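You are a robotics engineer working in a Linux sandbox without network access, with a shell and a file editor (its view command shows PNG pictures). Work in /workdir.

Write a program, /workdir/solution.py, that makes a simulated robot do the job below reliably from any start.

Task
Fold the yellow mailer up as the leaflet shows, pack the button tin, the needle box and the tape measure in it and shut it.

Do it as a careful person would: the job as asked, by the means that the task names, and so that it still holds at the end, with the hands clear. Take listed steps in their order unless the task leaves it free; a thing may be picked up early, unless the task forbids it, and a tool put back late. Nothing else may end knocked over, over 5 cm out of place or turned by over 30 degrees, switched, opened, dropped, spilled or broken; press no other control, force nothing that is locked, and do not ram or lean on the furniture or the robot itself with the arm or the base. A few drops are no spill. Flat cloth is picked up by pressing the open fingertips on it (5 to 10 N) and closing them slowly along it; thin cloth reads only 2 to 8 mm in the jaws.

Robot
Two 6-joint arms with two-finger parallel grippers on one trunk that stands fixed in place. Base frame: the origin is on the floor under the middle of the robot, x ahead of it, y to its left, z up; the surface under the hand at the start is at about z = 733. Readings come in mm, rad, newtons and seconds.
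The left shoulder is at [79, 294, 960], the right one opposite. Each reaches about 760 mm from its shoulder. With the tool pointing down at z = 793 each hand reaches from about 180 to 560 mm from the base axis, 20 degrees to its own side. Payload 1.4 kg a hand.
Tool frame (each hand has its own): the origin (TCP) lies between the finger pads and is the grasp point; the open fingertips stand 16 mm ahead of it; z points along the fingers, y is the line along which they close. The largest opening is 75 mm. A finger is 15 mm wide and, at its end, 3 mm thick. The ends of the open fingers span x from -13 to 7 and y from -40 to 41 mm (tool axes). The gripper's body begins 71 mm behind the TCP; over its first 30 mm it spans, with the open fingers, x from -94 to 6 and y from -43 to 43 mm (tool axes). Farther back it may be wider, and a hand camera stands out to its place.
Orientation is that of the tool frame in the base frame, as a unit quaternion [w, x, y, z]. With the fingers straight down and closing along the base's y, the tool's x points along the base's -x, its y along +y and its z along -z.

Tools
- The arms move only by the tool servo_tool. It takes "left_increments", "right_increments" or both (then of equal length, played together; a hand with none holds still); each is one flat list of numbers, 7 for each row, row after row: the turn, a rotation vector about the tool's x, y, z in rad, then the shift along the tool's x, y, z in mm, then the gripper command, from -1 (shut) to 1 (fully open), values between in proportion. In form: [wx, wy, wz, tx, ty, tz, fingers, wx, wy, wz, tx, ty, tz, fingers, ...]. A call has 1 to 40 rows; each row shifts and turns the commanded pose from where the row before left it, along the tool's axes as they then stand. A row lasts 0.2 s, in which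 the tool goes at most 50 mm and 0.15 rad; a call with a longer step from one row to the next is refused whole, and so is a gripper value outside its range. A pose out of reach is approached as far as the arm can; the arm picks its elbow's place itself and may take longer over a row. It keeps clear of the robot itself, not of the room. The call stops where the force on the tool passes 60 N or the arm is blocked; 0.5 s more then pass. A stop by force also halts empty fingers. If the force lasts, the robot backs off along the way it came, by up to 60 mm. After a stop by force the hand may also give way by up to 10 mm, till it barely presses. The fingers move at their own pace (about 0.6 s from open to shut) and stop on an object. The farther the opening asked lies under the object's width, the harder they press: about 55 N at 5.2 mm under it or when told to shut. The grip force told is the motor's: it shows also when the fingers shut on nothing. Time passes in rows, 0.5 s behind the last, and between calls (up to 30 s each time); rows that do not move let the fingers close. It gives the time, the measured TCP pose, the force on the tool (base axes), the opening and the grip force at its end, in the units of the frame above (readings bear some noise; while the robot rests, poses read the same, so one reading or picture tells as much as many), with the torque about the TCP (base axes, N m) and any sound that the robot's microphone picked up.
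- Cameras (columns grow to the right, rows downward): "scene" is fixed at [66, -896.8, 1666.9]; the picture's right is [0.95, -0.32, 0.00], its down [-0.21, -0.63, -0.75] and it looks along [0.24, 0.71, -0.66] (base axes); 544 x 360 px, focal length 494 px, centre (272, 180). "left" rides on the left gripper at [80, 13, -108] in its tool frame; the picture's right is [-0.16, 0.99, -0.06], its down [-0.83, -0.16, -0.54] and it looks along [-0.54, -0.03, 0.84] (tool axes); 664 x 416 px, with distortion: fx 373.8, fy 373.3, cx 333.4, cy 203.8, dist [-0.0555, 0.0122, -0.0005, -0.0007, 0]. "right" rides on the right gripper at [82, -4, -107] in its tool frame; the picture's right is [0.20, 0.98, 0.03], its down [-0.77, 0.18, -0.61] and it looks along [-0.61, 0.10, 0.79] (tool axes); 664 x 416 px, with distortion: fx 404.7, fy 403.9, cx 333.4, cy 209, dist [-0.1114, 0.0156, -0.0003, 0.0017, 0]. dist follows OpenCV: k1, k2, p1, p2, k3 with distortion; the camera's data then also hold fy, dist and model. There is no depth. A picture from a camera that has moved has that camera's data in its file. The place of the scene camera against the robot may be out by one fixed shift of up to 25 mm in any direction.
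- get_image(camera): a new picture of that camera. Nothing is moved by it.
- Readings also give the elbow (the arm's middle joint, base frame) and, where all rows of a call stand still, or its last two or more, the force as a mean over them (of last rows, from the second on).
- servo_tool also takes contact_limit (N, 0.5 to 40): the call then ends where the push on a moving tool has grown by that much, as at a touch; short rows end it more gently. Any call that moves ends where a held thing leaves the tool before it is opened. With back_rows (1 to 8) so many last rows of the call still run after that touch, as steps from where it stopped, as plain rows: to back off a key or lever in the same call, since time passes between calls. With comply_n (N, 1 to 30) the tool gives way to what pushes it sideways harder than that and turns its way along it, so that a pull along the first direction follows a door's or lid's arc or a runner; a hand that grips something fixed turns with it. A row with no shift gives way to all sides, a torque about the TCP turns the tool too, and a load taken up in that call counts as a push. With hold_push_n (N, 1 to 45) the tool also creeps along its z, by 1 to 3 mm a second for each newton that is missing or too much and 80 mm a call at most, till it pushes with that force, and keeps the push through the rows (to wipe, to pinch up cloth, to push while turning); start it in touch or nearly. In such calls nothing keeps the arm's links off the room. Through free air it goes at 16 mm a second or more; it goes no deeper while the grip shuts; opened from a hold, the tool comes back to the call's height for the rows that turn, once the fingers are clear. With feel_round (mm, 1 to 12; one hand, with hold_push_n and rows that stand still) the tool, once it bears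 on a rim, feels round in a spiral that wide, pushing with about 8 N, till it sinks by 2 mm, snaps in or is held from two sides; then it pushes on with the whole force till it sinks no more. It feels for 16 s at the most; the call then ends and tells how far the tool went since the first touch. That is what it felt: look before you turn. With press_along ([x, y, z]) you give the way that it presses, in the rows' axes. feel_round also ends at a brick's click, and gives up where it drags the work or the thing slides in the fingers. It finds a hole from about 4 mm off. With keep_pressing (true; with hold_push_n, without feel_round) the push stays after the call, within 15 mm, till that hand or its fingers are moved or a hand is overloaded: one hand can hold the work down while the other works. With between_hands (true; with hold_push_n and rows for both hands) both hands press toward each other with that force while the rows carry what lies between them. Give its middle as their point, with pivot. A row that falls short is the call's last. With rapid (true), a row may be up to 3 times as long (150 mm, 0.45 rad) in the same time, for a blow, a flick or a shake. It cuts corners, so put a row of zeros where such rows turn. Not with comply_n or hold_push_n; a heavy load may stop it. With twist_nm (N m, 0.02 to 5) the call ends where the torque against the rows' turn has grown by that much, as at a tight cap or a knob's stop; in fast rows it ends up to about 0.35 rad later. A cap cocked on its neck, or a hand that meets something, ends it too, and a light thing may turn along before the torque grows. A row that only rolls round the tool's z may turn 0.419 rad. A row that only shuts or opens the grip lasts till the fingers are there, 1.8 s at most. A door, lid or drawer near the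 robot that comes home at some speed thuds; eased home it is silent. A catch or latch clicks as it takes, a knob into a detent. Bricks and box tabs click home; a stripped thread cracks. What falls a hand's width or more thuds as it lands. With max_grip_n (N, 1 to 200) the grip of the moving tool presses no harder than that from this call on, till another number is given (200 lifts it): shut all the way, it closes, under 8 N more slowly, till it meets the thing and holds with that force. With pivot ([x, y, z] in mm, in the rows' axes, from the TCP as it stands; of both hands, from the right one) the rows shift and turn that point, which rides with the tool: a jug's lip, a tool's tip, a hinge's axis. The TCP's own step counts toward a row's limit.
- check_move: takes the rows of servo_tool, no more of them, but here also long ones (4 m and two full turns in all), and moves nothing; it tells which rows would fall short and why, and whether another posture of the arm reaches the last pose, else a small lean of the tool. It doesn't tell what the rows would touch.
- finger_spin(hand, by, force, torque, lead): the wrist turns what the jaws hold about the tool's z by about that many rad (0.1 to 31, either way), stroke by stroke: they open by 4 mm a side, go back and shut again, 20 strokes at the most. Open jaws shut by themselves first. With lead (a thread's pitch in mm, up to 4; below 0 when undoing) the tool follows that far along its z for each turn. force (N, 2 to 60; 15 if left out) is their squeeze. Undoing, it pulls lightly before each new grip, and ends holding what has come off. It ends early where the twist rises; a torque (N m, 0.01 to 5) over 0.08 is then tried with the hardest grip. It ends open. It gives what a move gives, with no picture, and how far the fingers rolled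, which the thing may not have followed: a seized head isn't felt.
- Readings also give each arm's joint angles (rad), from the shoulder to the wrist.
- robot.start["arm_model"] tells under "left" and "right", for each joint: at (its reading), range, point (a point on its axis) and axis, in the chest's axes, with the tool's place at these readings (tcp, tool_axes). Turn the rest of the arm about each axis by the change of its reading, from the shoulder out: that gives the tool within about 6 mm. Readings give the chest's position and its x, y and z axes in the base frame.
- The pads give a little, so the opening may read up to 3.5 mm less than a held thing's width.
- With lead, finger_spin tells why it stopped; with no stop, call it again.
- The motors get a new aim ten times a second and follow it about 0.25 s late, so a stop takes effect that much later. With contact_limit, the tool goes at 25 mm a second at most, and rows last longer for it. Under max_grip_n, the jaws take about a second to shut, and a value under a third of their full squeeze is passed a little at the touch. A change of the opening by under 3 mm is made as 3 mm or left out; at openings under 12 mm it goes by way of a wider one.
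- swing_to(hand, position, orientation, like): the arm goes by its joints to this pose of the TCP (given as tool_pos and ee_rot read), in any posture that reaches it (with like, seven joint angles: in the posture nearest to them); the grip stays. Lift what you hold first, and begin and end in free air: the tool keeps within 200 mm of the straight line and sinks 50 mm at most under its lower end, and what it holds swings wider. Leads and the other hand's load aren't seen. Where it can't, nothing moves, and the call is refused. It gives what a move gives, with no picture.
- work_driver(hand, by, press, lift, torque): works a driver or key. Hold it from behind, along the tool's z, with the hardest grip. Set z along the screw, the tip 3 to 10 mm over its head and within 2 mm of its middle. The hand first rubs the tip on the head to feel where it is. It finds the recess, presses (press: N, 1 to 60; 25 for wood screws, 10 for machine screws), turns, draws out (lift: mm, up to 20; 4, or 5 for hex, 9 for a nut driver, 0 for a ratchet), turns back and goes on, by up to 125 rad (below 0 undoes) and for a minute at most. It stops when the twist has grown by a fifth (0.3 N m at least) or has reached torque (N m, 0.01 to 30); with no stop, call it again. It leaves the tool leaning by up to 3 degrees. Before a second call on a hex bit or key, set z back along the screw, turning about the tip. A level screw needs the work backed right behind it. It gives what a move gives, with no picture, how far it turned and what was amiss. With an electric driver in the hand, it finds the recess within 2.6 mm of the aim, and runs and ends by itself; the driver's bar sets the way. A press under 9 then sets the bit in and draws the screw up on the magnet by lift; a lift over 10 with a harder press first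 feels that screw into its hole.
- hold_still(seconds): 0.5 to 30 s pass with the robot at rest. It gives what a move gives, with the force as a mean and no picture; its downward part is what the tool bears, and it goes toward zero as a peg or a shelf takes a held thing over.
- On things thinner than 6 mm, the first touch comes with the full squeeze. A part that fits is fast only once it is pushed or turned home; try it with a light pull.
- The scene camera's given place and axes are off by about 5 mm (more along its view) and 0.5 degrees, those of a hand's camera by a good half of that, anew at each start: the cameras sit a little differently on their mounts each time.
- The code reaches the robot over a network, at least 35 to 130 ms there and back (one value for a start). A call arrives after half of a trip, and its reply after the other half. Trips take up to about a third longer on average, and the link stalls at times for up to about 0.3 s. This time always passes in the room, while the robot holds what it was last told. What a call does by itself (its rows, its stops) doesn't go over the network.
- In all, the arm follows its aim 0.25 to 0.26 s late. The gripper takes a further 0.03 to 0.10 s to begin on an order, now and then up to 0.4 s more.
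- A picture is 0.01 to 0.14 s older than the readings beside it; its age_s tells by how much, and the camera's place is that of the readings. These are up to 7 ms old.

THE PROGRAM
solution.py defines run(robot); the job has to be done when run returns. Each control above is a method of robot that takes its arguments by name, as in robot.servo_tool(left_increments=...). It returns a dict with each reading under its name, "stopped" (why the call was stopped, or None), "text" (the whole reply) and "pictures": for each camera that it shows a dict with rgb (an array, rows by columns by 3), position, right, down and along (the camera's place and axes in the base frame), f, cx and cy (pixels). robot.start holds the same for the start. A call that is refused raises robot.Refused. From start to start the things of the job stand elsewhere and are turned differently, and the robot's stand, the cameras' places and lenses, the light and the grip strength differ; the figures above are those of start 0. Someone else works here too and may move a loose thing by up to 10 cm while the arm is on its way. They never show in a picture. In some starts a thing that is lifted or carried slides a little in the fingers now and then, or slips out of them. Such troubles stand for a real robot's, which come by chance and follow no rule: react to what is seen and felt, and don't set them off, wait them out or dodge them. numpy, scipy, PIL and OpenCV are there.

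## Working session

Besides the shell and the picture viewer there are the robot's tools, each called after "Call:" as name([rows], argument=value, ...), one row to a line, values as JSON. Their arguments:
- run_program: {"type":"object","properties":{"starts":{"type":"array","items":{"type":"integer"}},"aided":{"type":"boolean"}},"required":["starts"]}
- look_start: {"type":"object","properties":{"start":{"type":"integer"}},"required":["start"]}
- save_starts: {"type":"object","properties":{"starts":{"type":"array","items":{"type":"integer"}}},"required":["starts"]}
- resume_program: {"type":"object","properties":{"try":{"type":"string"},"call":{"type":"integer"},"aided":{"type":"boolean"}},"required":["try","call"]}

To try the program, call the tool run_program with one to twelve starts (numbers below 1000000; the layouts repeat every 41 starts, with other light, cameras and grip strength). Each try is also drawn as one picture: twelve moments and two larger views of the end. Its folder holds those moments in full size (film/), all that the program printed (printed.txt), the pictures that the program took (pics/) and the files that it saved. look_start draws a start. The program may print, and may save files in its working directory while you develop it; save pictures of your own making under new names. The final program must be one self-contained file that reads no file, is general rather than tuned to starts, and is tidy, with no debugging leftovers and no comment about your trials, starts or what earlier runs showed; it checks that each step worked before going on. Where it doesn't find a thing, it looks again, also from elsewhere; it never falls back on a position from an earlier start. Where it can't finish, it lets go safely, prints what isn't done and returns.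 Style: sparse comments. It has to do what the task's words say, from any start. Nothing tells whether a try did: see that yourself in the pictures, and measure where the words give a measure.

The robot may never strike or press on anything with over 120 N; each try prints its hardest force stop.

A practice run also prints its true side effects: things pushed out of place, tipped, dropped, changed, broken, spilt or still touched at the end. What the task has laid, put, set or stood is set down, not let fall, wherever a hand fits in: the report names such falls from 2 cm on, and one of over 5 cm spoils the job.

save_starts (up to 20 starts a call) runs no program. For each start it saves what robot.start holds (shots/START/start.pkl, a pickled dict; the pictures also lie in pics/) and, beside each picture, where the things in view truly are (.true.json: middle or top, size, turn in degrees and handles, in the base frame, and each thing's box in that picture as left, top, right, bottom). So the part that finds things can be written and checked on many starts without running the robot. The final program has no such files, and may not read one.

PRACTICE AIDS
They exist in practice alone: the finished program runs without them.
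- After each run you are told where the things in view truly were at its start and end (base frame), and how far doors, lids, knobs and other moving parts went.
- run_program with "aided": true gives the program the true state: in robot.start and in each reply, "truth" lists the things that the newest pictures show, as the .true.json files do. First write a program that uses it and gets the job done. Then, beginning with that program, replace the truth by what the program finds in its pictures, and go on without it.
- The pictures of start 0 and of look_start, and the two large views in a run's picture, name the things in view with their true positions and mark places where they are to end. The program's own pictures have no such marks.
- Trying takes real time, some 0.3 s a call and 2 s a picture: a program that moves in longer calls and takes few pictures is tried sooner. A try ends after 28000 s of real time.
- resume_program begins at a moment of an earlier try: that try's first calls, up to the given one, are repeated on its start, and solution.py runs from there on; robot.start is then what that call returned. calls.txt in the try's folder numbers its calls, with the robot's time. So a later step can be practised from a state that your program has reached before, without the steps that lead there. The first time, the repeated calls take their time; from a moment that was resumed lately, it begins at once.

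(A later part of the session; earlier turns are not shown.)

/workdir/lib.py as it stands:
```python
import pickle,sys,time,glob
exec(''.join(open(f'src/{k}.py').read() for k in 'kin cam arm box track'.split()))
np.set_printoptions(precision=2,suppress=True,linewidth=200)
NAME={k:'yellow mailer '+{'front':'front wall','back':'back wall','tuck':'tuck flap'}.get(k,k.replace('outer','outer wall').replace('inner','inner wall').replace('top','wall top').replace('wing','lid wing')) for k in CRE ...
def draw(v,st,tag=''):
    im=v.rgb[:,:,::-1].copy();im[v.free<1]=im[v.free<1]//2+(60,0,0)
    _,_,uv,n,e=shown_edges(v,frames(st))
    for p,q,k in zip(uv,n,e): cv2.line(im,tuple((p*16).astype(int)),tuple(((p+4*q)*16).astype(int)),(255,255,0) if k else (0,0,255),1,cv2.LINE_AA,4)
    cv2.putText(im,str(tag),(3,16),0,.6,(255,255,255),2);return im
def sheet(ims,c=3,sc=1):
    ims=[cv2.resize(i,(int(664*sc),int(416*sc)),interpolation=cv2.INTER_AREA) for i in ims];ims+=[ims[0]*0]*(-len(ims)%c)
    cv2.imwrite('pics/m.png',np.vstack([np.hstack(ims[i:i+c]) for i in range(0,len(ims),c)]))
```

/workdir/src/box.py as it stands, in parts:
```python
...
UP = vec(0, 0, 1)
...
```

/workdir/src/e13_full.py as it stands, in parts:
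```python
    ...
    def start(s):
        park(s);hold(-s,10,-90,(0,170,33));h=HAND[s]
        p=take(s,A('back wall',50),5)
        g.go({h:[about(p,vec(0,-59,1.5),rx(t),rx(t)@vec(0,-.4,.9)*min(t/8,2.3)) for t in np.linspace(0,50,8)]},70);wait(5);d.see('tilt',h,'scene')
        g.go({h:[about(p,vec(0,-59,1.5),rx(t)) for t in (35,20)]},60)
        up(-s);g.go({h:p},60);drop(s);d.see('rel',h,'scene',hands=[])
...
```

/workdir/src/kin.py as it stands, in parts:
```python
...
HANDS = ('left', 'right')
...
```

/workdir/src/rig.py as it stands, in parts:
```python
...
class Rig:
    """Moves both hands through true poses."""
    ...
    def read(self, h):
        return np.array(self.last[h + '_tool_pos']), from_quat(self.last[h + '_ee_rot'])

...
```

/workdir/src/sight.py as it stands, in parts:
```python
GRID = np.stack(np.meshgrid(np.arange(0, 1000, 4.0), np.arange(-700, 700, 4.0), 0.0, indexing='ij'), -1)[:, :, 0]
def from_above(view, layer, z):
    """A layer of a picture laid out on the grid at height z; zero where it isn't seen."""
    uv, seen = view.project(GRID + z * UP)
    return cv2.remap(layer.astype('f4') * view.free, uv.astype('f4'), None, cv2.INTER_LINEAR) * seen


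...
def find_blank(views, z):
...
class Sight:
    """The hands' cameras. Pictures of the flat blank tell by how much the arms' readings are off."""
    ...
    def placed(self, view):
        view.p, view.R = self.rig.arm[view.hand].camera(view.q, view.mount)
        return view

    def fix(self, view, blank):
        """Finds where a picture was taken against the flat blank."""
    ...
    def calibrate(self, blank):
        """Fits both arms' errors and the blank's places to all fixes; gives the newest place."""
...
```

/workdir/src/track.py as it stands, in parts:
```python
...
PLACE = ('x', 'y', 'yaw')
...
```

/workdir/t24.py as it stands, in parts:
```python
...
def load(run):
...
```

```bash
cd /workdir && cat src/e13_full.py && cat dry.py rep.py
```

```text
HAND={1:'right',-1:'left'}
def cs(a): return np.cos(np.radians(a)),np.sin(np.radians(a))
def run(robot):
    d=Dev(robot);g=d.rig;Q=d.Q
    W=lambda s,*v:d.M@(vec(s,1,1)*v)
    A=lambda k,dflt=0:d.T.get('yellow mailer '+k,{}).get('now',dflt)
    def wait(t): g.last=d.robot.hold_still(seconds=t)
    def hold(s,x,y,st=(-90,180,35),z=3,F=20,Fy=0):
        h=HAND[s];up(s,100)
        g.go({h:[Q(s,(x,y,z+90),st),Q(s,(x,y,z+8),st)]})
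        g.go({h:[Q(s,(x,y,z+1),st),Q(s,(x,y,z+1),st,F=(0,0,-F)),Q(s,(x,y,z+1),st,F=(0,Fy,-F))]},30)
    def up(s,z=70,x=0):
        h=HAND[s];g.go({h:[g.aim[h].moved(),g.aim[h].moved(d.M@(s*x,0,max(0,d.o[2]+z-g.aim[h].p[2])))]})
    def park(s): up(s,100);g.go({HAND[s]:Q(s,(170,-20,150),(-90,180,15),74)})
    def about(p,c,R,F=(0,0,0)):
        c=d.o+d.M@c;R=d.M@R@d.M.T
        return Pose(c+R@(p.p-c),R@p.R,p.gap,d.M@vec(*F))
    def pry(s,hinge,edge,y,top,N=6):
        h=HAND[s];q=lambda p,F=(0,0,0):Q(s,p,(-90,180,7),60,(1,0,0),F);L=edge-hinge
        g.go({h:[q((edge+10,y,70)),q((edge+5,y,8))]})
        g.go({h:[q((edge+4,y,0),(0,0,-2)),q((edge,y,0),(-2,0,-4)),q((edge,y,0),(-N,0,-4))]},25)
        def arc(a,r,F=0,T=0):
            c,n=cs(a);return q((hinge+r*c,y,1+r*n),(-F*c-T*n,0,-F*n+T*c))
        g.go({h:[arc(a,L,N,min(a,25)/25) for a in np.linspace(0,top,5)]},50,rest=1);d.see('pry',h,hands=[h])
    def ear(s):
        park(s);hold(-s,30,81);h=HAND[s]
        pry(s,95,149,81,30)
        def arc(a,r=36,T=0):
            c,n=cs(a);return Q(s,(95+r*c+1.5*n,81,1.5+r*n-1.5*c),(-90,180,7),45,(1,0,0),(-T*n,0,T*c))
        g.go({h:[Q(s,(130,81,28),(-90,180,7),60,(1,0,0),(-2,0,0))]+[arc(a,T=2.2) for a in (70,90,110,125,140)]},50);wait(6);d.see('over',h,hands=[h])
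        g.go({h:[arc(110),arc(80),arc(80).moved((0,0,50))]},70);d.see('rel',h,hands=[])
    def take(s,a,tilt=3,r=19,t=None):
        h=HAND[s];c,n=cs(a);t=t or 24+a/9
        p=Q(s,(95,59+r*c-t*n,1.5+r*n+t*c),(-90,90,tilt),30)
        g.go({h:[p.moved(W(s,0,-a/3,60)),p]});g.go({h:p.moved(gap=0)},rest=3)
        return p.moved(gap=0)
    def drop(s,n=0):
        h=HAND[s];g.go({h:g.aim[h].moved()},rest=2);p=g.aim[h].moved(gap=30);g.go({h:[p,p,p.moved(-50*p.R[:,2])]})
    def back(s):
        park(s);hold(-s,15,8,(0,175,33));h=HAND[s]
        for a,b in((0,50),(20,70),(36,86)):
            p=take(s,a);d.see('took',h,hands=[h])
            g.go({h:[about(p,vec(0,59,1.5),rx(t),rx(a+t)@vec(0,-.8,.5)*min(t/5,4)) for t in np.linspace(0,b-a,8)]},60);wait(5);d.see(b,h,'scene',hands=[h])
            g.go({h:[about(p,vec(0,59,1.5),rx(b-a-t)) for t in (15,33)]},60);drop(s);d.see('rel',h,'scene',hands=[])
    def drag(x,y):
        up(1);up(-1);st=(-90,90,15)
        both=lambda z,F=(0,0,0):{HAND[s]:Q(s,(135,-20,z),st).moved(push=F) for s in HAND}
        g.go(both(90));g.go(both(8));g.go(both(2,(0,0,-4)),30)
        v=vec(x,y,d.o[2])-d.o;d.o=d.o+v+5*unit(v);d.M=rz(-90)
        g.go(both(2,vec(0,0,-4)+2*unit(v)),50,rest=2);g.go(both(2));g.go(both(90));d.see('drag','left','right',frame=True,hands=[])
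    def start(s):
        park(s);hold(-s,10,-90,(0,170,33));h=HAND[s]
        p=take(s,A('back wall',50),5)
        g.go({h:[about(p,vec(0,-59,1.5),rx(t),rx(t)@vec(0,-.4,.9)*min(t/8,2.3)) for t in np.linspace(0,50,8)]},70);wait(5);d.see('tilt',h,'scene')
        g.go({h:[about(p,vec(0,-59,1.5),rx(t)) for t in (35,20)]},60)
        up(-s);g.go({h:p},60);drop(s);d.see('rel',h,'scene',hands=[])
    def front(s):
        park(-s);h=HAND[s]
        def arc(a,r=44):
            c,n=cs(a);return Q(s,(33,-59-r*c-4*n,1.5+r*n-4*c),(0,np.interp(a,(50,110),(90,115)),38)),W(s,0,n,c)
        p=arc(8,57)[0]
        g.go({h:[p.moved((0,0,90)),p,arc(9,48)[0]]});hold(-s,15,44,(0,180,33),F=26,Fy=-3);d.see('in',h,hands=[h])
        a0=20
        for a in (143,):
            print(g.bear(h,[arc(t) for t in np.linspace(a0,a,8)],2));wait(6);d.see(a,h,'scene')
            g.go({h:[arc(t)[0] for t in (a-30,a-55,a-75)]},60);d.see('rel',h,hands=[]);a0=a-40
    def sweep(s):
        park(s);clamp(-s);h=HAND[s]
        def arc(a,r=27,T=0):
            c,n=cs(a);return Q(s,(95+r*c+7*n,-59.5+r*n-7*c,36),(np.clip(a-185,-150,-95),0,0),0,F=(-T*n,T*c,0))
        p=arc(-25)
        g.go({h:[p.moved((0,0,60)),p]})
        g.go({h:[arc(a,T=min(a/20,2.5)) for a in np.linspace(0,143,8)]},60);wait(6);d.see('over',h,hands=[h])
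        g.go({h:[arc(110),arc(70),arc(70).moved((0,0,50))]},70);d.see('rel',h,hands=[])
    def chainpt(o,t,r,off):
        F=fold({'right outer':o,'right top':t/2,'right inner':t/2});R,p=F['right inner']
        return R@vec(160.1+r,0,-off)+p,R[:,2]
    def clamp(s):
        h=HAND[s];up(s,100);q=lambda z,gap,F=0:Q(s,(50+(z-25)*.3,-60.5,z),(0,180,28),gap,F=(0,0,-F))
        g.go({h:[q(100,40),q(25,40)]});g.go({h:q(25,0)},rest=3);g.go({h:q(25,0,18)});d.see('clamp',h,hands=[h])
    def prop(s):
        park(s);park(-s);h=HAND[s];a=A('back wall',40)
        p=take(s,a,3,25,27)
        g.go({h:[about(p,vec(0,59,1.5),rx(t),(0,0,-min(2+t/3,9))) for t in np.linspace(0,91-a,8)]},50)
        g.go({h:g.aim[h].moved(push=(0,0,-16))});d.see('prop',h,'scene',HAND[-s],frame=True)
    def roll(s):
        h=HAND[s]
        def arc(o,t,r,tilt,gap,T):
            p,n=chainpt(o,t,r,1.5+2.5*max(0,cs(o+t)[1]));return Q(s,p,rx(28)@stance(-90,180,tilt),gap,(-1,0,0),T*n)
        o=HAND[-s];b=g.aim[o];g.go({o:about(b,vec(-98*s,0,0),ry(-5*s),(0,0,-10))});d.see('tip',h)
        p=arc(3,0,40,40,0,0)
        g.go({h:[p.moved(W(s,25,0,70)),p.moved(W(s,25,0,0)),p]});d.see('in',h)
        g.go({h:arc(14,2,35,38,0,0),o:b},50)
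        g.go({h:[arc(25,5,30,35,0,.5),arc(45,15,30,25,30,1),arc(65,20,30,25,60,1.4),arc(88,28,30,25,60,1.7)]},60);d.see('a',h,hands=[h])
        g.go({h:[arc(90,60,30,25,55,4),arc(90,90,30,25,48,4.5)]},40);d.see('b',h,HAND[-s])
        g.go({h:[arc(90,112,31,20,42,5),arc(90,135,33,15,36,5)]},40);d.see('c',h,HAND[-s])
        low=lambda z,gap,tilt=0,F=(0,0,0):Q(s,(101,0,z),rx(24)@stance(-90,180,tilt),gap,(1,0,0),F)
        g.go({h:[low(20,34,6,(2,0,-4)),low(9,33,0,(2,0,-3))]},40,rest=2);d.see('d',h,HAND[-s])
        g.go({h:low(9,16,0).moved(gap=33)})
    def lock(s):
        h=HAND[s]
        def tell(t): d.see(t,h,hands=[h]);print('   ',g.last[h+'_grasp_force'],g.last[h+'_opening'],A(h+' outer wall'),A(h+' wall top'),A(h+' inner wall'))
        g.play({h:[g.aim[h].moved(gap=0)]*4});tell('hard')
        g.play({h:[g.aim[h].moved(gap=14)]*2});tell('14')
        q=lambda z,gap,F=(0,0,0):Q(s,(95,-2,z),(-90,90,27),gap,F=F)
        g.go({h:q(14,14)});tell('up')
        g.play({h:[g.aim[h].moved(gap=0)]*8},max_grip_n=10);tell('soft')
        for F in (8,16,24):
            g.go({h:q(14,0,(3,0,-F))},rest=3);tell(-F)
        g.go({h:g.at(h).moved(gap=0)},rest=2)
        g.go({h:g.aim[h].moved(gap=35)},rest=2,max_grip_n=200);tell('rel')
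    def wall(s):
        h=HAND[s];up(s,90);q=lambda z,gap,F=0:Q(s,(95,-(z-25)*.45,z),(-90,90,26),gap,F=(0,0,-F))
        g.go({h:[q(80,36),q(25,36)]});g.go({h:q(25,0)},rest=3);g.go({h:q(25,0,16)});d.see('wall',h,hands=[h])
    def on(panel,ang,p):
        R,t=fold(dict(ang,back=90))[panel];return R@vec(*p)+t,R
    def wingp(s,w,gap=0,r=26,F=(0,0,0)):
        p,R=on('right wing',{'right wing':w},(87+r,114+78+max(0,r-26)*.8,0))
        return Q(s,p,rx(A('back wall',88)-90)@stance(-w,180-w,52),gap,F=F)
    def tuckp(s,th=0,t=0,gap=0,out=0,F=(0,0,0),tilt=50):
        p,R=on('tuck',{'lid':th,'tuck':t},(58+out*.77,228.7+19+out*.64,0))
        return Q(s,p,rx(th+t)@stance(0,180,tilt),gap,F=F)
    def aside(s): g.go({HAND[s]:Q(s,(200,20,200),(-20,180,45),40)})
    def free():
        drop(1);up(1,190);up(-1,190);aside(1);aside(-1);d.see('free','left','right','scene',frame=True,hands=[])
    def wing(s):
        h,o=HAND[s],HAND[-s]
        g.go({o:[tuckp(-s,gap=40,out=60),tuckp(-s,gap=40)],h:[wingp(s,0,40,70),wingp(s,0,40)]});g.go({o:tuckp(-s),h:wingp(s,0)},rest=3)
        g.go({o:tuckp(-s,F=(0,0,-7))});d.see('pinch','left','right')
        g.go({h:[wingp(s,w) for w in range(10,116,15)]});wait(3);d.see('115',h,'scene')
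        g.go({h:[wingp(s,w) for w in (100,85,70)]});g.go({h:[wingp(s,70,30),wingp(s,68,30,75)]});d.see('rel',h,'scene')
        def q(x,gap,F=0,z=66):
            p,R=on('lid',{},(x,114+z,-6));return Q(s,p,rx(A('back wall',88)-90)@stance(0,180,55),gap,(0,1,0),(-F,0,0))
        g.go({h:[q(150,40,0,110),q(118,39)]})
        H=lambda F:tuckp(-s,F=(-F,0,-7))
        g.go({h:[q(104,38,1),q(92,37,3)],o:[H(1),H(3)]},40)
        g.go({h:q(55,35,3),o:H(3)},40);d.see('in',h,'scene')
        g.go({h:q(45,26,1),o:H(1)},40);wait(5);d.see('sq',h,'scene')
        g.go({h:[q(48,48),q(55,70),q(120,70),q(150,70,0,110)],o:H(0)},70);d.see('rel',h,'scene')
        drop(-s);aside(1);aside(-1);d.see('free','left','right','scene',frame=True,hands=[])
    def tuck(s):
        h=HAND[s];clamp(-s)
        g.go({h:[tuckp(s,gap=40,out=60),tuckp(s,gap=40)]});g.go({h:tuckp(s)},rest=3)
        g.go({h:[tuckp(s,-t/6,t,F=(0,min(t/10,3),0)) for t in np.linspace(10,94,7)]},60);d.see('94',h,'scene')
        g.go({h:[tuckp(s,-8,75,F=(0,1.5,0)),tuckp(s,0,50)]});drop(s);aside(s);drop(-s);d.see('rel',h,'scene',frame=True,hands=[])
    def tp(s,th,t,k=1,off=0,help=0,r=33):
        p,R=on('tuck',{'lid':th,'tuck':t},(12,228.7+r,-1.5));n=R[:,2];S=stance(-10,np.interp(th+t,(90,150),(160,120)),45);c,sn=cs(t)
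        N=np.clip(5.7*(t-45),0,250)/r;T=(min(8.7*th,165+th)-help-N*(r+114.7*c))/114.7/sn
        return Q(s,p-n*(off+abs(n@S)@(6,2.5,0)),S,0,F=k*(N*n+T*R[:,1]))
    def straddle(s,th,N=0,B=0,off=0,gap=54):
        S=stance(-54,180,57);j=S[:,1]*np.sign(S[1,1])*gap;c,sn=cs(th);n=vec(0,c,sn)
        y=60.5+6*abs(S[1,0])-j[1];z=56.5+(1.5+6*abs(S[:,0]@n)-(y-59)*c)/sn
        return Q(s,vec(15-j[0],y+off,z+off),S,gap,(0,-1,0),-N*n-vec(0,B,0))
    def lower(s):
        h,o=HAND[s],HAND[-s];up(-s,100,30);aside(-s)
        g.go({h:[tuckp(s,0,45,gap=40,out=60),tuckp(s,0,45,gap=40)]});g.go({h:tuckp(s,0,45)},rest=3)
        g.go({h:[tuckp(s,0,45,F=(0,0,-6)),tuckp(s,15,45,F=(0,0,-5)),tuckp(s,29,45,F=(0,0,-3.5))]},50);d.see('a',h,'scene')
        g.go({o:[tp(-s,29,45,0,50),tp(-s,29,45,0,10)]});g.go({o:tp(-s,29,45,0).moved(push=(0,0,-2))},30);d.see('b',o,'scene')
        g.go({h:tuckp(s,29,45)});g.go({h:[tuckp(s,29,45,gap=30)]*2+[tuckp(s,29,45,gap=30).moved(W(s,70,0,0))]});d.see('c',o,'scene')
        g.go({h:straddle(s,55,off=15).moved(W(s,150,0,30))})
        for th,t in((35,56),(45,57),(55,58)):
            g.go({o:tp(-s,th,t)},50);d.see((th,t),h,'scene',o,hands=[o])
        g.go({h:[straddle(s,55,off=18),straddle(s,55,off=6)]});d.see('str',h,'scene',o)
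    def shut(s):
        h,o=HAND[s],HAND[-s]
        for th,t,M in((55,58,0),(55,72,0),(55,86,20),(56,98,100),(58,107,170),(64,107,190),(70,106,200),(75,102,220)):
            p=tp(-s,th,t,help=M);N=M/35
            g.go({o:p,h:straddle(s,th,N,max(0,(d.M.T@p.push)[1]-N*cs(th)[0]-.5))},40);d.see((th,t),h,'scene',o)
    def home(s):
        h,o=HAND[s],HAND[-s]
        g.go({h:straddle(s,76,10,0),o:tp(-s,70,104,.6,help=200)},40);d.see('a',o,'scene')
        g.go({h:straddle(s,78,10,0),o:tp(-s,68,90,0,5)},40);d.see('b',o,'scene')
        q=lambda y,z,F=0:Q(-s,(12,y,z),(-30,150,30),0,F=(0,0,-F))
        g.go({o:[q(-85,110),q(-45,110)]});d.see('c',o,'scene')
        for z,F in((80,2),(70,3),(62,4),(60,8),(60,16)):
            g.go({o:q(-45,z,F)},40,rest=2);d.see((z,F),o,'scene')
            if z==70: g.go({h:[straddle(s,78),straddle(s,78,off=10),straddle(s,78,off=10).moved(W(s,120,0,60))]})
        g.go({o:[q(-45,62),q(-45,130)]},60);d.see('up',o,'scene');wait(20);d.see('late',o,'scene')
    def peek(s):
        h=HAND[s];up(s,110);g.go({h:Q(s,(40,-5,70),(-150,30,8),74)});d.see('peek',h,hands=[])
    def seat(s,n=0):
        h=HAND[s];up(s,70);d.see('up',h,hands=[])
        q=lambda z,F=0:Q(s,(89.5,-4,z),(-90,90,27),0,F=(0,0,-F))
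        g.go({h:[q(70),q(63)]})
        for F in (6,20,28):
            g.go({h:q(59,F)},rest=3);d.see(F,h,hands=[h]);print(A('right outer wall'),A('right wall top'),A('right inner wall'))
        g.go({h:[q(59),q(90)]});d.see('up',h,hands=[])
    d.step(drag,360,0)
    d.step(ear,1)
    d.step(ear,-1)
    d.step(back,-1)
    d.step(drag,430,0)
    d.step(start,-1)
    d.step(front,1)
    if A('front wall',90)<70: return d.save()
    d.step(sweep,1)
    d.step(drop,-1)
    d.step(sweep,-1)
    d.step(drop,1)
    d.step(prop,-1)
    d.step(roll,1)
    d.step(lock,1)
    d.step(seat,1)
    d.step(seat,1,2)
    d.step(wall,1)
    d.step(drop,-1,2)
    d.step(park,-1)
    d.step(roll,-1)
    d.step(lock,-1)
    d.step(seat,-1)
    d.step(free)
    d.step(wing,1)
    d.step(wing,-1)
    d.step(tuck,1)
    d.step(lower,1)
    d.step(shut,1)
    d.step(home,1)
    d.save()
# dry.py [start]: runs solution.py on an ideal robot, reports reach and clearances
import sys,pickle,numpy as np,runpy
from scipy.spatial import cKDTree
from scipy.spatial.transform import Rotation as Rot
S=runpy.run_path('solution.py');chain,solve=S['chain'],S['solve_arm']
def cloud(h,p,R,gap):
    L=[]
    for z in np.arange(16,-60,-5.):
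        t=np.interp(-z,[-16,5,50],[2.5,7,25]);xb=np.interp(-z,[-16,32,48],[-6,-50,-92])
        for x in np.linspace(xb,6,6):
            for s in(1,-1): L+=[(x,s*gap/2,z),(x,s*(gap/2+t),z)]
    L+=[(x,y,z) for x in np.linspace(-94,6,8) for y in np.linspace(-43,43,7) for z in(-71,-86)]
    L+=[(-44+32*np.cos(a),32*np.sin(a),z) for a in np.arange(0,6.28,.4) for z in range(-100,-200,-12)]
    L+=[(88+x,y,-120+z) for x in(-13,13) for y in(-13,13) for z in(-13,13)]+[(x,0,-130) for x in range(0,80,10)]
    P=chain(h,solve(h,p,R)[0])[0];u=np.random.RandomState(0).randn(60,3);u*=38/np.linalg.norm(u,axis=1)[:,None]
    return np.r_[np.array(L)@R.T+p,P[3]+u,(P[3]+P[4])/2+u]
class Fake:
    class Refused(Exception): pass
    def __init__(s,n):
        s.start=pickle.load(open(f'shots/{n}/start.pkl','rb'));s.r=dict(s.start,text='t:',stopped=None);s.w={};s.C={};s.todo={'left':[],'right':[]}
        for h in s.todo: s.C[h]=[cloud(h,np.array(s.r[h+'_tool_pos']),S['from_quat'](s.r[h+'_ee_rot']),75)]*2
    def servo_tool(s,**k):
        def low(n,v,lim):
            if v<lim: s.w[n]=round(float(min(v,s.w.get(n,1e9))),2 if lim<1 else None)
        rows={h:np.reshape(k[h+'_increments'],(-1,7)) for h in('left','right') if h+'_increments' in k}
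        for i in range(len(next(iter(rows.values())))):
            for h in rows:
                r=rows[h][i];low('step',50-np.linalg.norm(r[3:6]),0);low('turn',.15-np.linalg.norm(r[:3]),0);gap=(r[6]+1)*37.5
                (p,R),qa=s.todo[h].pop(0);a,A=chain(h,qa)[2:]
                b,B=chain(h,qa+(solve(h,p,R)[0]-qa)*S['FLEX']/(1+S['FLEX']))[2:];q=Rot.from_matrix(B).as_quat()
                s.r.update({h+'_tool_pos':list(b),h+'_ee_rot':[q[3],*q[:3]],h+'_opening':gap})
                low(h[0]+'room',solve(h,p,R)[1],.08);s.C[h]=c,_=cloud(h,p,R,gap),cloud(h,a,A,gap)
                low(h[0]+'body',np.hypot(np.maximum(c[:,0]-135,0),np.maximum(abs(c[:,2]-835)-50,0)).min(),18)
            D=lambda a,b:cKDTree(a).query(b)[0].min()
            low('cc',D(s.C['left'][0],s.C['right'][0]),35)
            for h in rows: low('ca',D(s.C[h][0],s.C['left' if h=='right' else 'right'][1]),15)
        return dict(s.r)
    def tell(s,tag):
        print(tag,s.w or '',end='; ');s.w={}
    def hold_still(s,**k): return dict(s.r)
    def get_image(s,camera): return dict(s.r,truth=[])
F=Fake(int(sys.argv[1]));row=S['Rig'].row
def row2(g,h,pose):
    r=row(g,h,pose);F.todo[h].append((g.sent[h],pose.q));return r
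S['Rig'].row=row2
S['run'](F);F.tell('end');print()
def rep(f,*pairs):
    s=open(f).read()
    for a,b in zip(pairs[::2],pairs[1::2]):
        assert a in s,('MISSING',a)
        s=s.replace(a,b)
    open(f,'w').write(s)
```

```bash
cd /workdir && cat clear.py reach.py t26.py v.sh mont.py crop.py; python3 -c "
import pickle
L=pickle.load(open('runs/065_start0/log.pkl','rb'))
print(len(L)); 
for t in L[0]['truth']: print(t)
print(L[0]['read']['text'])
print({k:v for k,v in L[0]['pic'].items() if k!='rgb'})
" | cut -c1-420
```

```text
exec(open('reach.py').read()+open('src/box.py').read())
from scipy.spatial import cKDTree
np.set_printoptions(precision=1,suppress=True,linewidth=200)
PTS={}
for k,(_,_,_,o) in PANELS.items():
    c=o[:,:2].astype('f4');g=[(x,y,0) for x in np.arange(c[:,0].min(),c[:,0].max(),4) for y in np.arange(c[:,1].min(),c[:,1].max(),4) if cv2.pointPolygonTest(c,(float(x),float(y)),False)>0]
    g+=[a+(b-a)*t for a,b in zip(o,np.roll(o,1,0)) for t in np.linspace(0,1,int(np.linalg.norm(a-b)/2)+2)]
    PTS[k]=np.array(g)
def bx(X,lo,hi):
    d=np.maximum(vec(*lo)-X,X-vec(*hi));return np.linalg.norm(np.maximum(d,0),axis=1)+np.minimum(d.max(1),0)
def sdf(X,gap):
    x,y,z=X.T;y=abs(y)-gap/2
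    t=np.interp(-z,[-16,5,50,71],[2.5,7,25,25]);xb=np.interp(-z,[-16,32,48],[-6,-50,-92])
    d=np.stack([z-16,-71-z,x-6,(xb-x)*.72,-y,(y-t)*.95],1)
    f=np.linalg.norm(np.maximum(d,0),axis=1)+np.minimum(d.max(1),0)
    return dict(fin=f,body=bx(X,(-94,-43,-101),(6,43,-71)),wrist=bx(X,(-76,-32,-200),(-12,32,-100)),cam=bx(X,(0,-15,-135),(101,15,-107)))
def clear(p,st,ang,gap=0,skip=(),lim=8,pad=(0,0,0)):
    R=stance(*st) if isinstance(st,tuple) else st;t=vec(*p)-R[:,1]*np.sign(R[:,1]@vec(*pad))*gap/2-R@TIP;o={}
    for k,(A,b) in fold(ang).items():
        X=(PTS[k]@A.T+b-t)@R
        if k in skip: X=X[X[:,2]<0]
        if len(X):
          for n,d in sdf(X,gap).items():
            if d.min()-1.5<lim:o[k+'/'+n]=round(d.min()-1.5)
    M=rz(-90);c=cloud('right',vec(400,0,735)+M@t,M@R,gap);c=c[((c-vec(400,0,735)-M@t)@M@R)[:,2]<-10]
    if c[:,2].min()-735<lim:o['table']=round(c[:,2].min()-735)
    return o
def cs(a): return np.cos(np.radians(a)),np.sin(np.radians(a))
def chk(p,st,ang,gap=0,skip=(),X=(335,370,400,440),cy=0,pad=(0,0,0)):
    R=stance(*st) if isinstance(st,tuple) else st
    print(np.round(p).astype(int),st if isinstance(st,tuple) else '',*[room(vec(*p)-R[:,1]*np.sign(R[:,1]@vec(*pad))*gap/2,st,cx,cy,gap) for cx in X],clear(p,st,ang,gap,skip,pad=pad))
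def body(p,st,F,cx,cy=0):
    M=rz(-90);R=M@stance(*st);t=vec(cx,cy,735)+M@vec(*p)-R@TIP
    q,r=solve_arm('right',t,R);P,A,p_,R_=chain('right',q);w=np.cross(A,p_+R_@TIP-P)@(M@vec(*F))/STIFFNESS
    t,R=chain('right',q+w)[2:];c=cloud('right',t,R,0)
    return '%4d/%-3d'%(np.hypot(np.maximum(c[:,0]-135,0),np.maximum(abs(c[:,2]-835)-50,0)).min(),np.degrees(min(r,solve_arm('right',t,R)[1])))
def cmd(s,p,st,F,gap=0,cx=437,cy=0):
    h='right' if s>0 else 'left';m=vec(s,1,1);M=rz(-90);R=M@(m[:,None]*(stance(*st) if isinstance(st,tuple) else st)*vec(1,s,1));t=vec(cx,cy,735)+M@(m*p)-R@TIP
    q,r=solve_arm(h,t,R);P,A,p_,R_=chain(h,q);w=np.cross(A,p_+R_@TIP-P)@(M@(m*F))/STIFFNESS
    t2,R2=chain(h,q+w)[2:];c=cloud(h,t2,R2,gap)
    return c,cloud(h,t,R,gap),(c-t2)@R2,min(r,solve_arm(h,t2,R2)[1]),np.hypot(np.maximum(c[:,0]-135,0),np.maximum(abs(c[:,2]-835)-50,0)).min()
def pair(a,b,**k):
    A,B=cmd(-1,*a,**k),cmd(1,*b,**k);d,i=cKDTree(A[0]).query(B[0]);j=d.argmin()
    print(a,b[1],'cc %d'%d[j],A[2][i[j]].round(),B[2][j].round(),'aa %d'%cKDTree(A[1]).query(B[1])[0].min(),'room %d %d body %d %d'%(np.degrees(A[3]),np.degrees(B[3]),A[4],B[4]))
exec(open('src/kin.py').read()+open('src/arm.py').read()+open('src/rig.py').read())
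solve=solve_arm
exec(open('dry.py').read().split("S['solve_arm']\n")[1].split('class Fake')[0])
def room(p,st,cx,cy=0,gap=0):
    M=rz(-90);R=M@(stance(*st) if isinstance(st,tuple) else st);t=vec(cx,cy,735)+M@vec(*p)-R@TIP
    q,r=solve_arm('right',t,R);c=cloud('right',t,R,gap)
    b=np.hypot(np.maximum(c[:,0]-135,0),np.maximum(abs(c[:,2]-835)-50,0)).min()
    m=np.minimum(q-LOW,HIGH-q);j=str(m.argmin()) if m.min()<=r+1e-9 else 's'
    return '%4d%s%s'%(np.degrees(r),':'+j,'B' if b<15 else ' ')
def show(p,st,X=(330,370,410,450),**k): print(p,st if isinstance(st,tuple) else '',*[room(p,st,cx,**k) for cx in X])
exec(open('lib.py').read());import json
def truth(s):
    T={}
    for f in glob.glob(f'shots/{s}/pics/*.true.json'):
        j=json.load(open(f));T.update({t['name']:t for t in (j if isinstance(j,list) else j['things'])})
    return T
if __name__=='__main__':
  rows=[];tb=[]
  for s in range(41):
    d=pickle.load(open(f'shots/{s}/start.pkl','rb'));T=truth(s)
    if 'yellow mailer' not in T: continue
    m=T['yellow mailer'];c=m.get('centre',m.get('middle'));st=dict(x=c[0],y=c[1],z=c[2]-2,yaw=m['yaw'])
    for cam,pic in d['pictures'].items():
        v=View(pic);k=cv2.erode(silhouette(v,frames(st)).astype('u1'),np.ones((5,5) if cam=='scene' else (25,25)))>0
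        p=v.smooth[::2,::2][:k.shape[0],:k.shape[1]][k];p=p[(p[:,0]-p[:,2]>40)]
        if len(p)>200: rows.append((s,cam=='scene',*np.median(p,0),np.percentile(p[:,2]/p[:,1],90),np.median(p[:,1]/p[:,0]),np.percentile(p[:,2]/p[:,0],90)))
  r=np.array(rows);print(len(r));print(r[np.argsort(-r[:,5])[:8]]);print(np.percentile(r,[0,5,50,95,100],axis=0))
# v.sh cols scale n [pattern]: last n pictures of the newest run
d=$(ls -dt runs/* | head -1); echo $d; python3 mont.py $1 $2 $(ls $d/pics/*$4.png | tail -$3)
import cv2,numpy as np,sys,glob
def mont(files,out,cols=2,scale=1.0):
    ims=[cv2.imread(f) for f in files]
    h=max(i.shape[0] for i in ims); w=max(i.shape[1] for i in ims)
    o=[]
    for f,i in zip(files,ims):
        c=np.zeros((h,w,3),np.uint8); c[:i.shape[0],:i.shape[1]]=i
        c=cv2.resize(c,None,fx=scale,fy=scale,interpolation=cv2.INTER_AREA if scale<1 else cv2.INTER_CUBIC)
        cv2.putText(c,f.split('/')[-1][:-4],(3,14),0,0.5,(0,0,0),3);cv2.putText(c,f.split('/')[-1][:-4],(3,14),0,0.5,(255,255,255),1)
        o.append(c)
    while len(o)%cols: o.append(o[0]*0)
    cv2.imwrite(out,np.vstack([np.hstack(o[i:i+cols]) for i in range(0,len(o),cols)]))
if __name__=='__main__':
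    mont(sys.argv[3:],'/workdir/pics/m.png',int(sys.argv[1]),float(sys.argv[2]))
import sys,cv2,numpy as np
# crop.py cols scale x0 y0 x1 y1 files
c=int(sys.argv[1]);s=float(sys.argv[2]);x0,y0,x1,y1=map(int,sys.argv[3:7])
I=[]
for f in sys.argv[7:]:
    im=cv2.resize(cv2.imread(f)[y0:y1,x0:x1],None,fx=s,fy=s,interpolation=cv2.INTER_CUBIC if s>1 else cv2.INTER_AREA)
    cv2.putText(im,f.split('/')[-1][:-4],(2,12),0,.4,(0,0,0),3);cv2.putText(im,f.split('/')[-1][:-4],(2,12),0,.4,(255,255,255),1);I.append(im)
while len(I)%c:I.append(I[0]*0)
cv2.imwrite('pics/m.png',np.vstack([np.hstack(I[i:i+c]) for i in range(0,len(I),c)]))
34
{'name': 'yellow mailer', 'centre': [418.0, -3.0, 735.0], 'size': [196.0, 118.0, 3.0], 'yaw': -28.0, 'tilt': 0, 'foot_top_z': [733.0, 736.0]}
{'name': 'button tin', 'centre': [293.0, 209.0, 746.0], 'size': [53.0, 53.0, 25.0], 'yaw': -171.0, 'tilt': 0, 'foot_top_z': [733.0, 758.0]}
{'name': 'yellow mailer inside', 'top': [420.0, 1.0, 736.0], 'size': [152.0, 91.0], 'yaw': -28.0}
{'name': 'needle box', 'centre': [635.0, 321.0, 744.0], 'size': [80.0, 34.0, 21.0], 'yaw': 172.0, 'tilt': 0, 'foot_top_z': [733.0, 755.0]}
{'name': 'tape measure', 'centre': [477.0, -244.0, 743.0], 'size': [50.0, 50.0, 20.0], 'yaw': -159.0, 'tilt': 0, 'foot_top_z': [733.0, 753.0]}
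{'name': 'yellow mailer left back ear', 'centre': [351.0, 129.0, 735.0], 'handles': [[330.0, 135.0, 735.0]], 'moves': 'turns', 'axis': [0.47, 0.88, 0.0], 'pivot': [374.0, 118.0, 735.0], 'now': 0.0, 'shut_open': [90.0, 0.0]}
{'name': 'yellow mailer left wall top', 'centre': [279.0, 70.0, 735.0], 'moves': 'turns', 'axis': [0.47, 0.88, 0.0], 'pivot': [282.0, 68.0, 735.0], 'now': 0.0, 'shut_open': [90.0, 0.0]}
{'name': 'yellow mailer left inner wall', 'centre': [252.0, 84.0, 735.0], 'handles': [[235.0, 93.0, 735.0]], 'moves': 'turns', 'axis': [0.47, 0.88, 0.0], 'pivot': [276.0, 72.0, 735.0], 'now': 0.0, 'shut_open': [90.0, 0.0]}
{'name': 'yellow mailer left outer wall', 'centre': [306.0, 56.0, 735.0], 'moves': 'turns', 'axis': [0.47, 0.88, 0.0], 'pivot': [331.0, 43.0, 735.0], 'now': -0.0, 'shut_open': [90.0, 0.0]}
{'name': 'yellow mailer front wall', 'centre': [378.0, -79.0, 735.0], 'moves': 'turns', 'axis': [-0.88, 0.47, 0.0], 'pivot': [390.0, -55.0, 735.0], 'now': 0.0, 'shut_open': [90.0, 0.0]}
{'name': 'yellow mailer left lid wing', 'centre': [404.0, 200.0, 735.0], 'handles': [[394.0, 220.0, 735.0]], 'moves': 'turns', 'axis': [0.47, 0.88, 0.0], 'pivot': [420.0, 188.0, 735.0], 'now': 0.0, 'shut_open': [90.0, 0.0]}
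{'name': 'yellow mailer left front ear', 'centre': [271.0, -22.0, 735.0], 'handles': [[254.0, -9.0, 735.0]], 'moves': 'turns', 'axis': [0.47, 0.88, 0.0], 'pivot': [293.0, -36.0, 735.0], 'now': -0.0, 'shut_open': [90.0, 0.0]}
{'name': 'yellow mailer back wall', 'centre': [458.0, 74.0, 735.0], 'moves': 'turns', 'axis': [0.88, -0.47, 0.0], 'pivot': [445.0, 49.0, 735.0], 'now': -0.0, 'shut_open': [90.0, 0.0]}
{'name': 'yellow mailer right front ear', 'centre': [485.0, -135.0, 735.0], 'handles': [[505.0, -141.0, 735.0]], 'moves': 'turns', 'axis': [-0.47, -0.88, 0.0], 'pivot': [461.0, -124.0, 735.0], 'now': -0.0, 'shut_open': [90.0, 0.0]}
{'name': 'yellow mailer lid', 'centre': [498.0, 149.0, 735.0], 'moves': 'turns', 'axis': [0.88, -0.47, 0.0], 'pivot': [471.0, 98.0, 735.0], 'now': -0.0, 'shut_open': [90.0, 0.0]}
{'name': 'yellow mailer right outer wall', 'centre': [529.0, -62.0, 735.0], 'moves': 'turns', 'axis': [-0.47, -0.88, 0.0], 'pivot': [505.0, -49.0, 735.0], 'now': -0.0, 'shut_open': [90.0, 0.0]}
t: 1.4
left_tool_pos: [308.5, 139.6, 920.4]
left_ee_rot: [-0.004, 0.001, 1.0, 0.001]
left_force: [-0.9, 0.9, 0.9]
left_mean force: [-0.17, 0.38, 1.42]
left_wrist_torque: [0.02, 0.02, -0.02]
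left_opening: 75.0
left_grasp_force: 0.0
left_joint angles: [0.501, 0.265, 0.0, 1.763, 1.121, 1.569, 0.501]
left_elbow: [137.9, 257.1, 1214.9]
right_tool_pos: [309.9, -139.9, 920.0]
right_ee_rot: [-0.002, 0.001, 1.0, -0.001]
right_force: [-0.1, 0.5, 0.2]
right_mean force: [0.05, 0.72, 0.89]
right_wrist_torque: [0.01, 0.04, 0.01]
right_opening: 75.0
right_grasp_force: 0.0
right_joint angles: [0.499, 0.265, 0.0, 1.765, 1.115, 1.571, 0.499]
right_elbow: [137.9, -256.9, 1214.9]
left joints allow a turn about the tool's z of: [2.618, -1.571]
right joints allow a turn about the tool's z of: [1.571, -2.618]
chest position: [-0.1, -0.1, 959.9]
chest axes: [[1.0, 0.0, 0.0], [0.0, 1.0, 0.0], [0.0, 0.0, 1.0]]
{'position': array([ 228.2,  151.1, 1028.7]), 'right': array([0.1565, 0.9856, 0.0636]), 'down': array([ 0.8287, -0.1661,  0.5345]), 'along': array([ 0.5373, -0.0309, -0.8428]), 'f': 373.8, 'cx': 333.4, 'cy': 203.8, 'fy': 373.3, 'dist': array([-0.0555,  0.0122, -0.0005, -0.0007,  0.    ]), 'model': 'radial', 'age_s': 0.05}
```

```bash
cd /workdir && python3 mont.py 4 0.6 $(ls runs/065_start0/pics/*.png | sed -n '4,23p'); ls runs/065_start0/pics | head -8
```

```text
000_left.json
000_left.png
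000_right.json
000_right.png
000_scene.json
000_scene.png
002_left.json
002_left.png
```

View /workdir/pics/m.png

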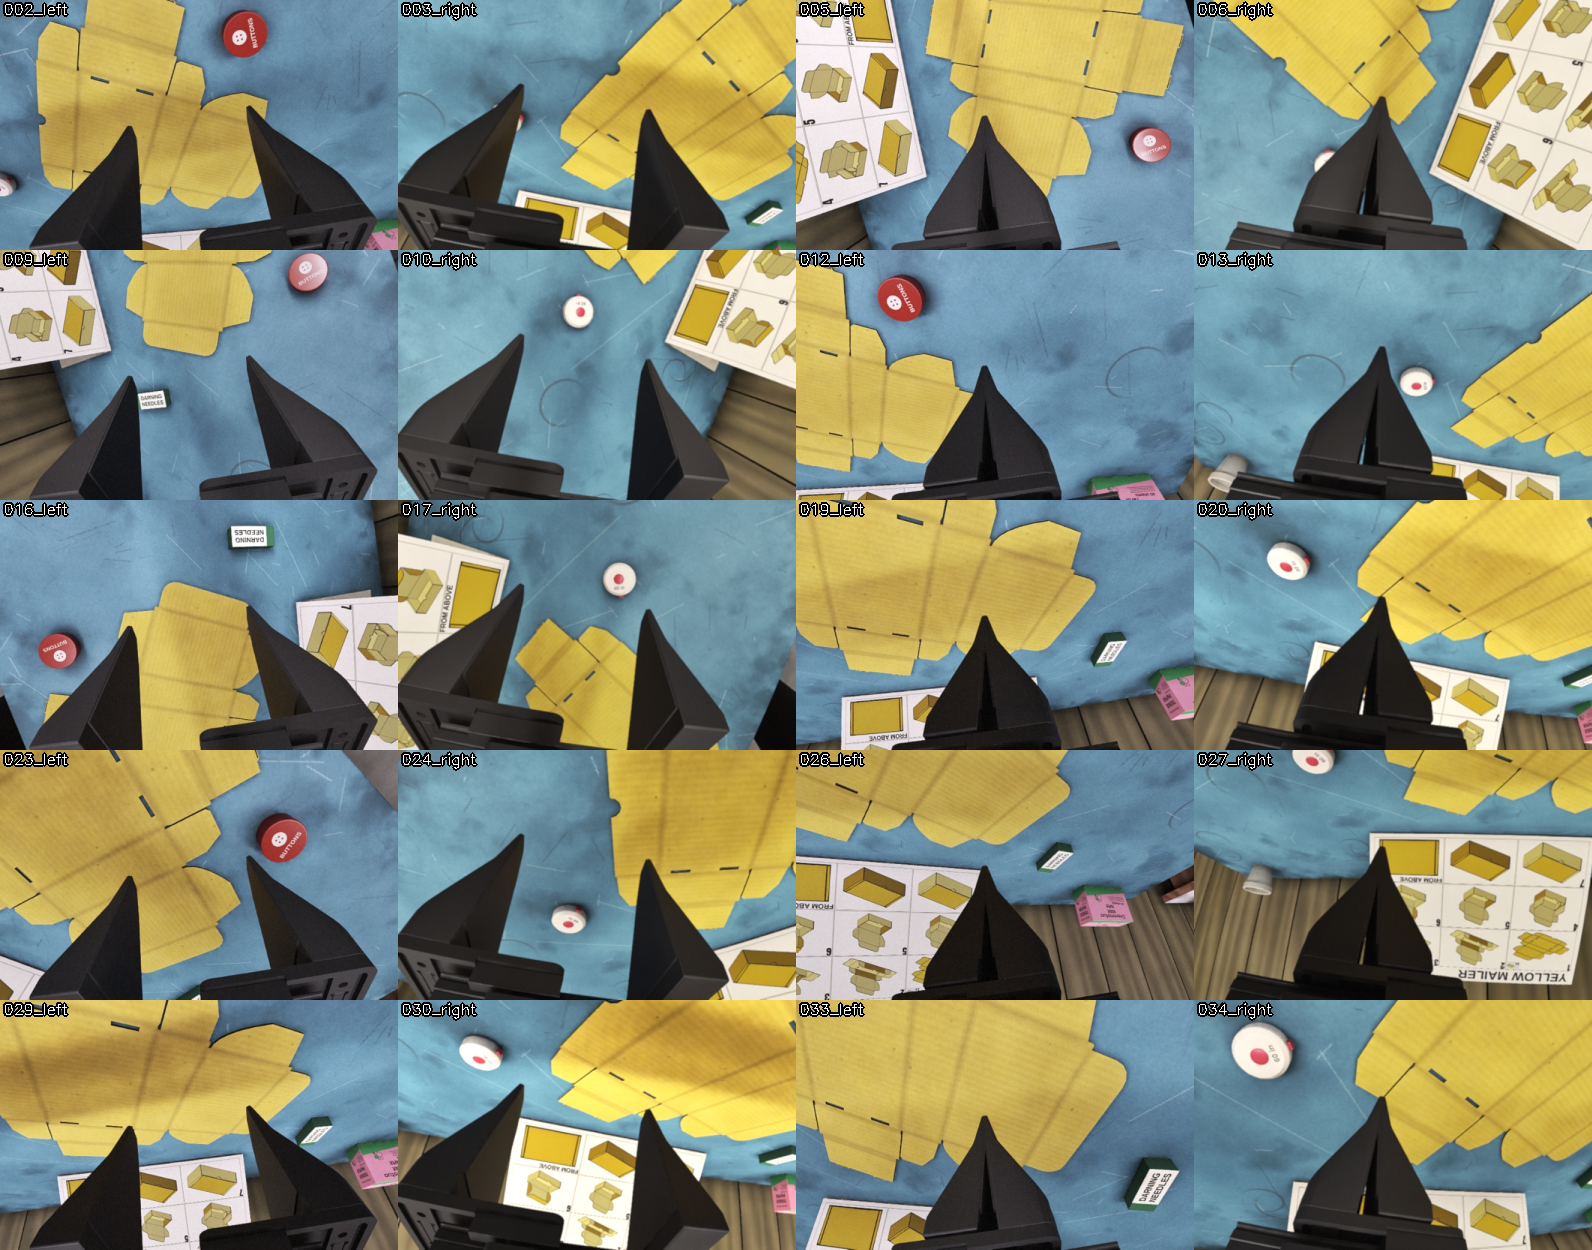

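```bash
cd /workdir && cat > t30.py <<'E'
exec(open('lib.py').read()+open('src/rig.py').read()+open('src/sight.py').read())
class Replay:
    def __init__(s,n):
        s.start=pickle.load(open(f'shots/{n}/start.pkl','rb'));s.L=pickle.load(open(f'runs/065_start{n}/log.pkl','rb'))
        s.rig=Rig(s);s.sight=Sight(s.rig);s.T={t['name']:t for e in s.L for t in e['truth']}
    def get_image(s,camera): return dict(pictures={camera:s.e['pic']})
    def view(s,i):
        s.e=e=s.L[i];g=s.rig;g.last,g.sent,g.lead=e['read'],e['sent'],e['lead'];return s.sight.view(e['cam'])
STARTS=(0,3,5,6,7,17,15,34)
def cal(n,show=False):
    r=Replay(n);S=r.sight;t=time.time();V=[r.view(i) for i in range(10)];m=r.T['yellow mailer']
    score,b=find_blank(V,730);print(n,'true',m['centre'],m['yaw'],'found %.2f'%score,[round(float(x)) for x in b.values()],'%.1fs'%(time.time()-t))
    S.places.append([b[k] for k in PLACE]);t=time.time()
    ok=[S.fix(v,b) for v in V];t1=time.time();b=S.calibrate(b);print('  ',np.array(ok,int),np.round(list(b.values()),1),'%.1f %.1fs'%(t1-t,time.time()-t1))
    V+=[r.view(i) for i in range(10,34)];t=time.time()
    ok=[o or S.fix(S.placed(v),b) for v,o in zip(V,ok+[0]*24)];t1=time.time();b=S.calibrate(b);print('  ',''.join(map(str,np.array(ok,int))),np.round(list(b.values()),1),'%.1f %.1fs'%(t1-t,time.time()-t1))
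    k=len(S.fixes);print('  ',np.linalg.norm(S.left[:6*k].reshape(-1,6),axis=1).round(0).astype(int),'tips',S.left[6*k:6*k+12].round(1),'prior %.1f'%np.sqrt((S.left[6*k+12:6*k+84]**2).mean()))
    if show: sheet([draw(S.placed(v),b,(i,o)) for i,(v,o) in enumerate(zip(V,ok)) if i in show],3,.8)
    return r,V,b
if __name__=='__main__':
    for n in STARTS: cal(n)
E
python3 t30.py
```

```text
0 true [418.0, -3.0, 735.0] -28.0 found 0.92 [408, 0, 730, -30] 0.8s
   [1 1 1 1 1 0 1 1 1 1] [418.   -1.7 732.8 -27.4] 1.0 0.6s
   1111101111111111111111111111111111 [417.3  -2.6 731.  -27.5] 2.0 1.0s
   [1 2 2 1 1 2 2 1 1 1 2 2 1 1 2 1 1 1 1 2 3 1 2 1 0 2 1 2 2 1 1 2 1] tips [-0.1  0.1 -0.1  0.   0.   0.   0.   0.4  0.1 -0.3 -0.3 -0.1] prior 0.5
3 true [318.0, -76.0, 722.0] -117.0 found 0.77 [300, -84, 730, -115] 0.8s
   [1 1 1 1 0 1 1 1 0 1] [ 321.1  -72.3  721.3 -116.7] 0.9 0.8s
   1111011111111101111111111111111111 [ 322.   -72.7  716.8 -116.8] 1.7 0.9s
   [1 2 1 2 1 2 2 1 1 2 1 1 2 1 2 1 1 2 2 3 1 1 2 1 1 1 2 1 1 1 1 1] tips [-0.3  0.2 -0.1  0.2 -0.1  0.1 -0.   0.1 -0.  -0.1 -0.  -0.1] prior 0.5
5 true [391.0, -244.0, 727.0] 21.0 found 0.88 [384, -244, 730, 20] 0.9s
   [1 1 0 1 0 1 1 1 0 1] [ 389.5 -249.1  726.    20.4] 0.8 0.6s
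   1101011101110101111111111111101011 [ 388.5 -249.1  724.    20.2] 2.0 0.8s
   [2 2 1 1 1 1 1 1 1 2 1 1 1 1 2 2 3 1 2 1 1 1 2 1 1 1 2] tips [ 0.   0.2  0.1 -0.2 -0.2 -0.1 -0.1  0.  -0.1  0.1  0.   0. ] prior 0.5
6 true [454.0, -165.0, 724.0] -90.0 found 0.88 [452, -164, 730, -90] 0.9s
   [1 1 1 1 0 1 1 1 0 1] [ 448.2 -168.6  724.8  -90.6] 1.0 0.7s
   1111011101111111111111111111101111 [ 448.7 -170.4  720.5  -90.7] 1.9 0.9s
   [2 1 1 1 1 2 2 2 2 1 2 2 1 2 1 1 2 2 2 3 1 1 2 1 2 1 1 1 1 0 1] tips [-0.  -0.1 -0.  -0.1  0.1 -0.1 -0.2  0.3 -0.  -0.1 -0.2  0. ] prior 0.5
7 true [553.0, -67.0, 728.0] 76.0 found 0.92 [560, -72, 730, 75] 0.8s
   [1 1 1 1 1 1 1 1 1 1] [543.7 -64.  724.1  76.4] 1.0 0.8s
   1111111111111111111111111111111111 [543.  -62.7 725.1  76.5] 1.9 1.0s
   [1 2 2 2 1 2 2 2 1 1 1 2 1 3 2 2 1 2 2 2 2 3 2 1 1 2 2 2 2 2 2 2 1 1] tips [-0.2  0.1 -0.1  0.1  0.   0.  -0.2 -0.1 -0.2  0.1  0.2 -0. ] prior 0.5
17 true [451.0, 70.0, 723.0] -163.0 found 0.92 [456, 76, 730, -165] 0.8s
   [1 1 1 1 1 1 1 1 1 1] [ 445.3   65.9  721.9 -163.7] 1.0 0.8s
   1111111111111111111111111111111111 [ 444.4   65.1  721.  -163.9] 2.0 1.0s
   [2 1 1 2 1 1 2 2 2 1 2 2 3 2 2 1 1 1 2 2 2 3 1 1 1 1 2 3 2 2 1 2 1 1] tips [-0.2  0.2 -0.   0.  -0.1  0.  -0.2 -0.  -0.1  0.1  0.1  0. ] prior 0.4
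15 true [480.0, -60.0, 731.0] -39.0 found 0.91 [484, -56, 730, -40] 0.8s
   [1 1 1 1 1 1 1 1 1 1] [470.9 -68.3 729.6 -39.5] 1.1 0.8s
   1111111111111111111111111111111111 [470.3 -69.7 727.7 -39.7] 1.7 1.0s
   [2 1 2 1 1 2 3 2 1 2 1 1 2 2 2 2 1 1 1 2 3 4 2 1 1 1 2 2 2 2 2 1 2 0] tips [-0.2 -0.1 -0.2  0.   0.1 -0.  -0.3  0.3 -0.1  0.  -0.2  0.1] prior 0.5
34 true [385.0, 0.0, 736.0] -97.0 found 0.95 [396, -8, 730, -95] 0.8s
   [1 1 1 1 1 1 1 1 1 1] [372.6   2.  735.4 -96.3] 1.0 0.9s
   1111111111111111111111111111111111 [372.7   1.9 734.1 -96.4] 1.6 0.9s
   [1 2 1 1 1 1 1 2 2 2 2 2 2 2 1 2 2 2 2 2 2 2 2 2 1 2 2 2 1 1 1 1 1 0] tips [-0.1 -0.1 -0.1 -0.   0.1 -0.   0.1  0.   0.  -0.2  0.  -0.1] prior 0.5
```

```bash
cd /workdir
cat > t31.py <<'E'
exec(open('t30.py').read().split("if __name__")[0])
ims=[];keep={}
for n in STARTS:
    r,V,b=cal(n);V=[r.sight.placed(v) for v in V]
    W=[from_above(v,np.ones_like(v.free),b['z']) for v in V[:10]]
    W=[(w>.99)/np.linalg.norm(GRID+b['z']*UP-v.p,axis=2)**6 for w,v in zip(W,V)]
    im=sum(np.dstack([from_above(v,v.smooth[...,c],b['z']) for c in(2,1,0)])*w[...,None] for v,w in zip(V,W))/(sum(W)[...,None]+1e-30)
    im=im.astype('u1')[::-1,::-1].copy();cv2.putText(im,str(n),(3,16),0,.6,(255,255,255),2)
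    for x in range(0,1000,100):
        for y in range(-600,700,100): cv2.circle(im,((700-y)//4,(1000-x)//4),1,(0,0,255))
    ims.append(cv2.resize(im,None,fx=1.5,fy=1.5))
    keep[n]=(b,{h:r.rig.arm[h].errors for h in HANDS},r.sight.tints)
pickle.dump(keep,open('cal65.pkl','wb'))
ims.append(ims[0]*0)
cv2.imwrite('pics/m.png',np.vstack([np.hstack(ims[i:i+3]) for i in(0,3,6)]))
E
python3 t31.py >/dev/null
```

```text
(no output)
```

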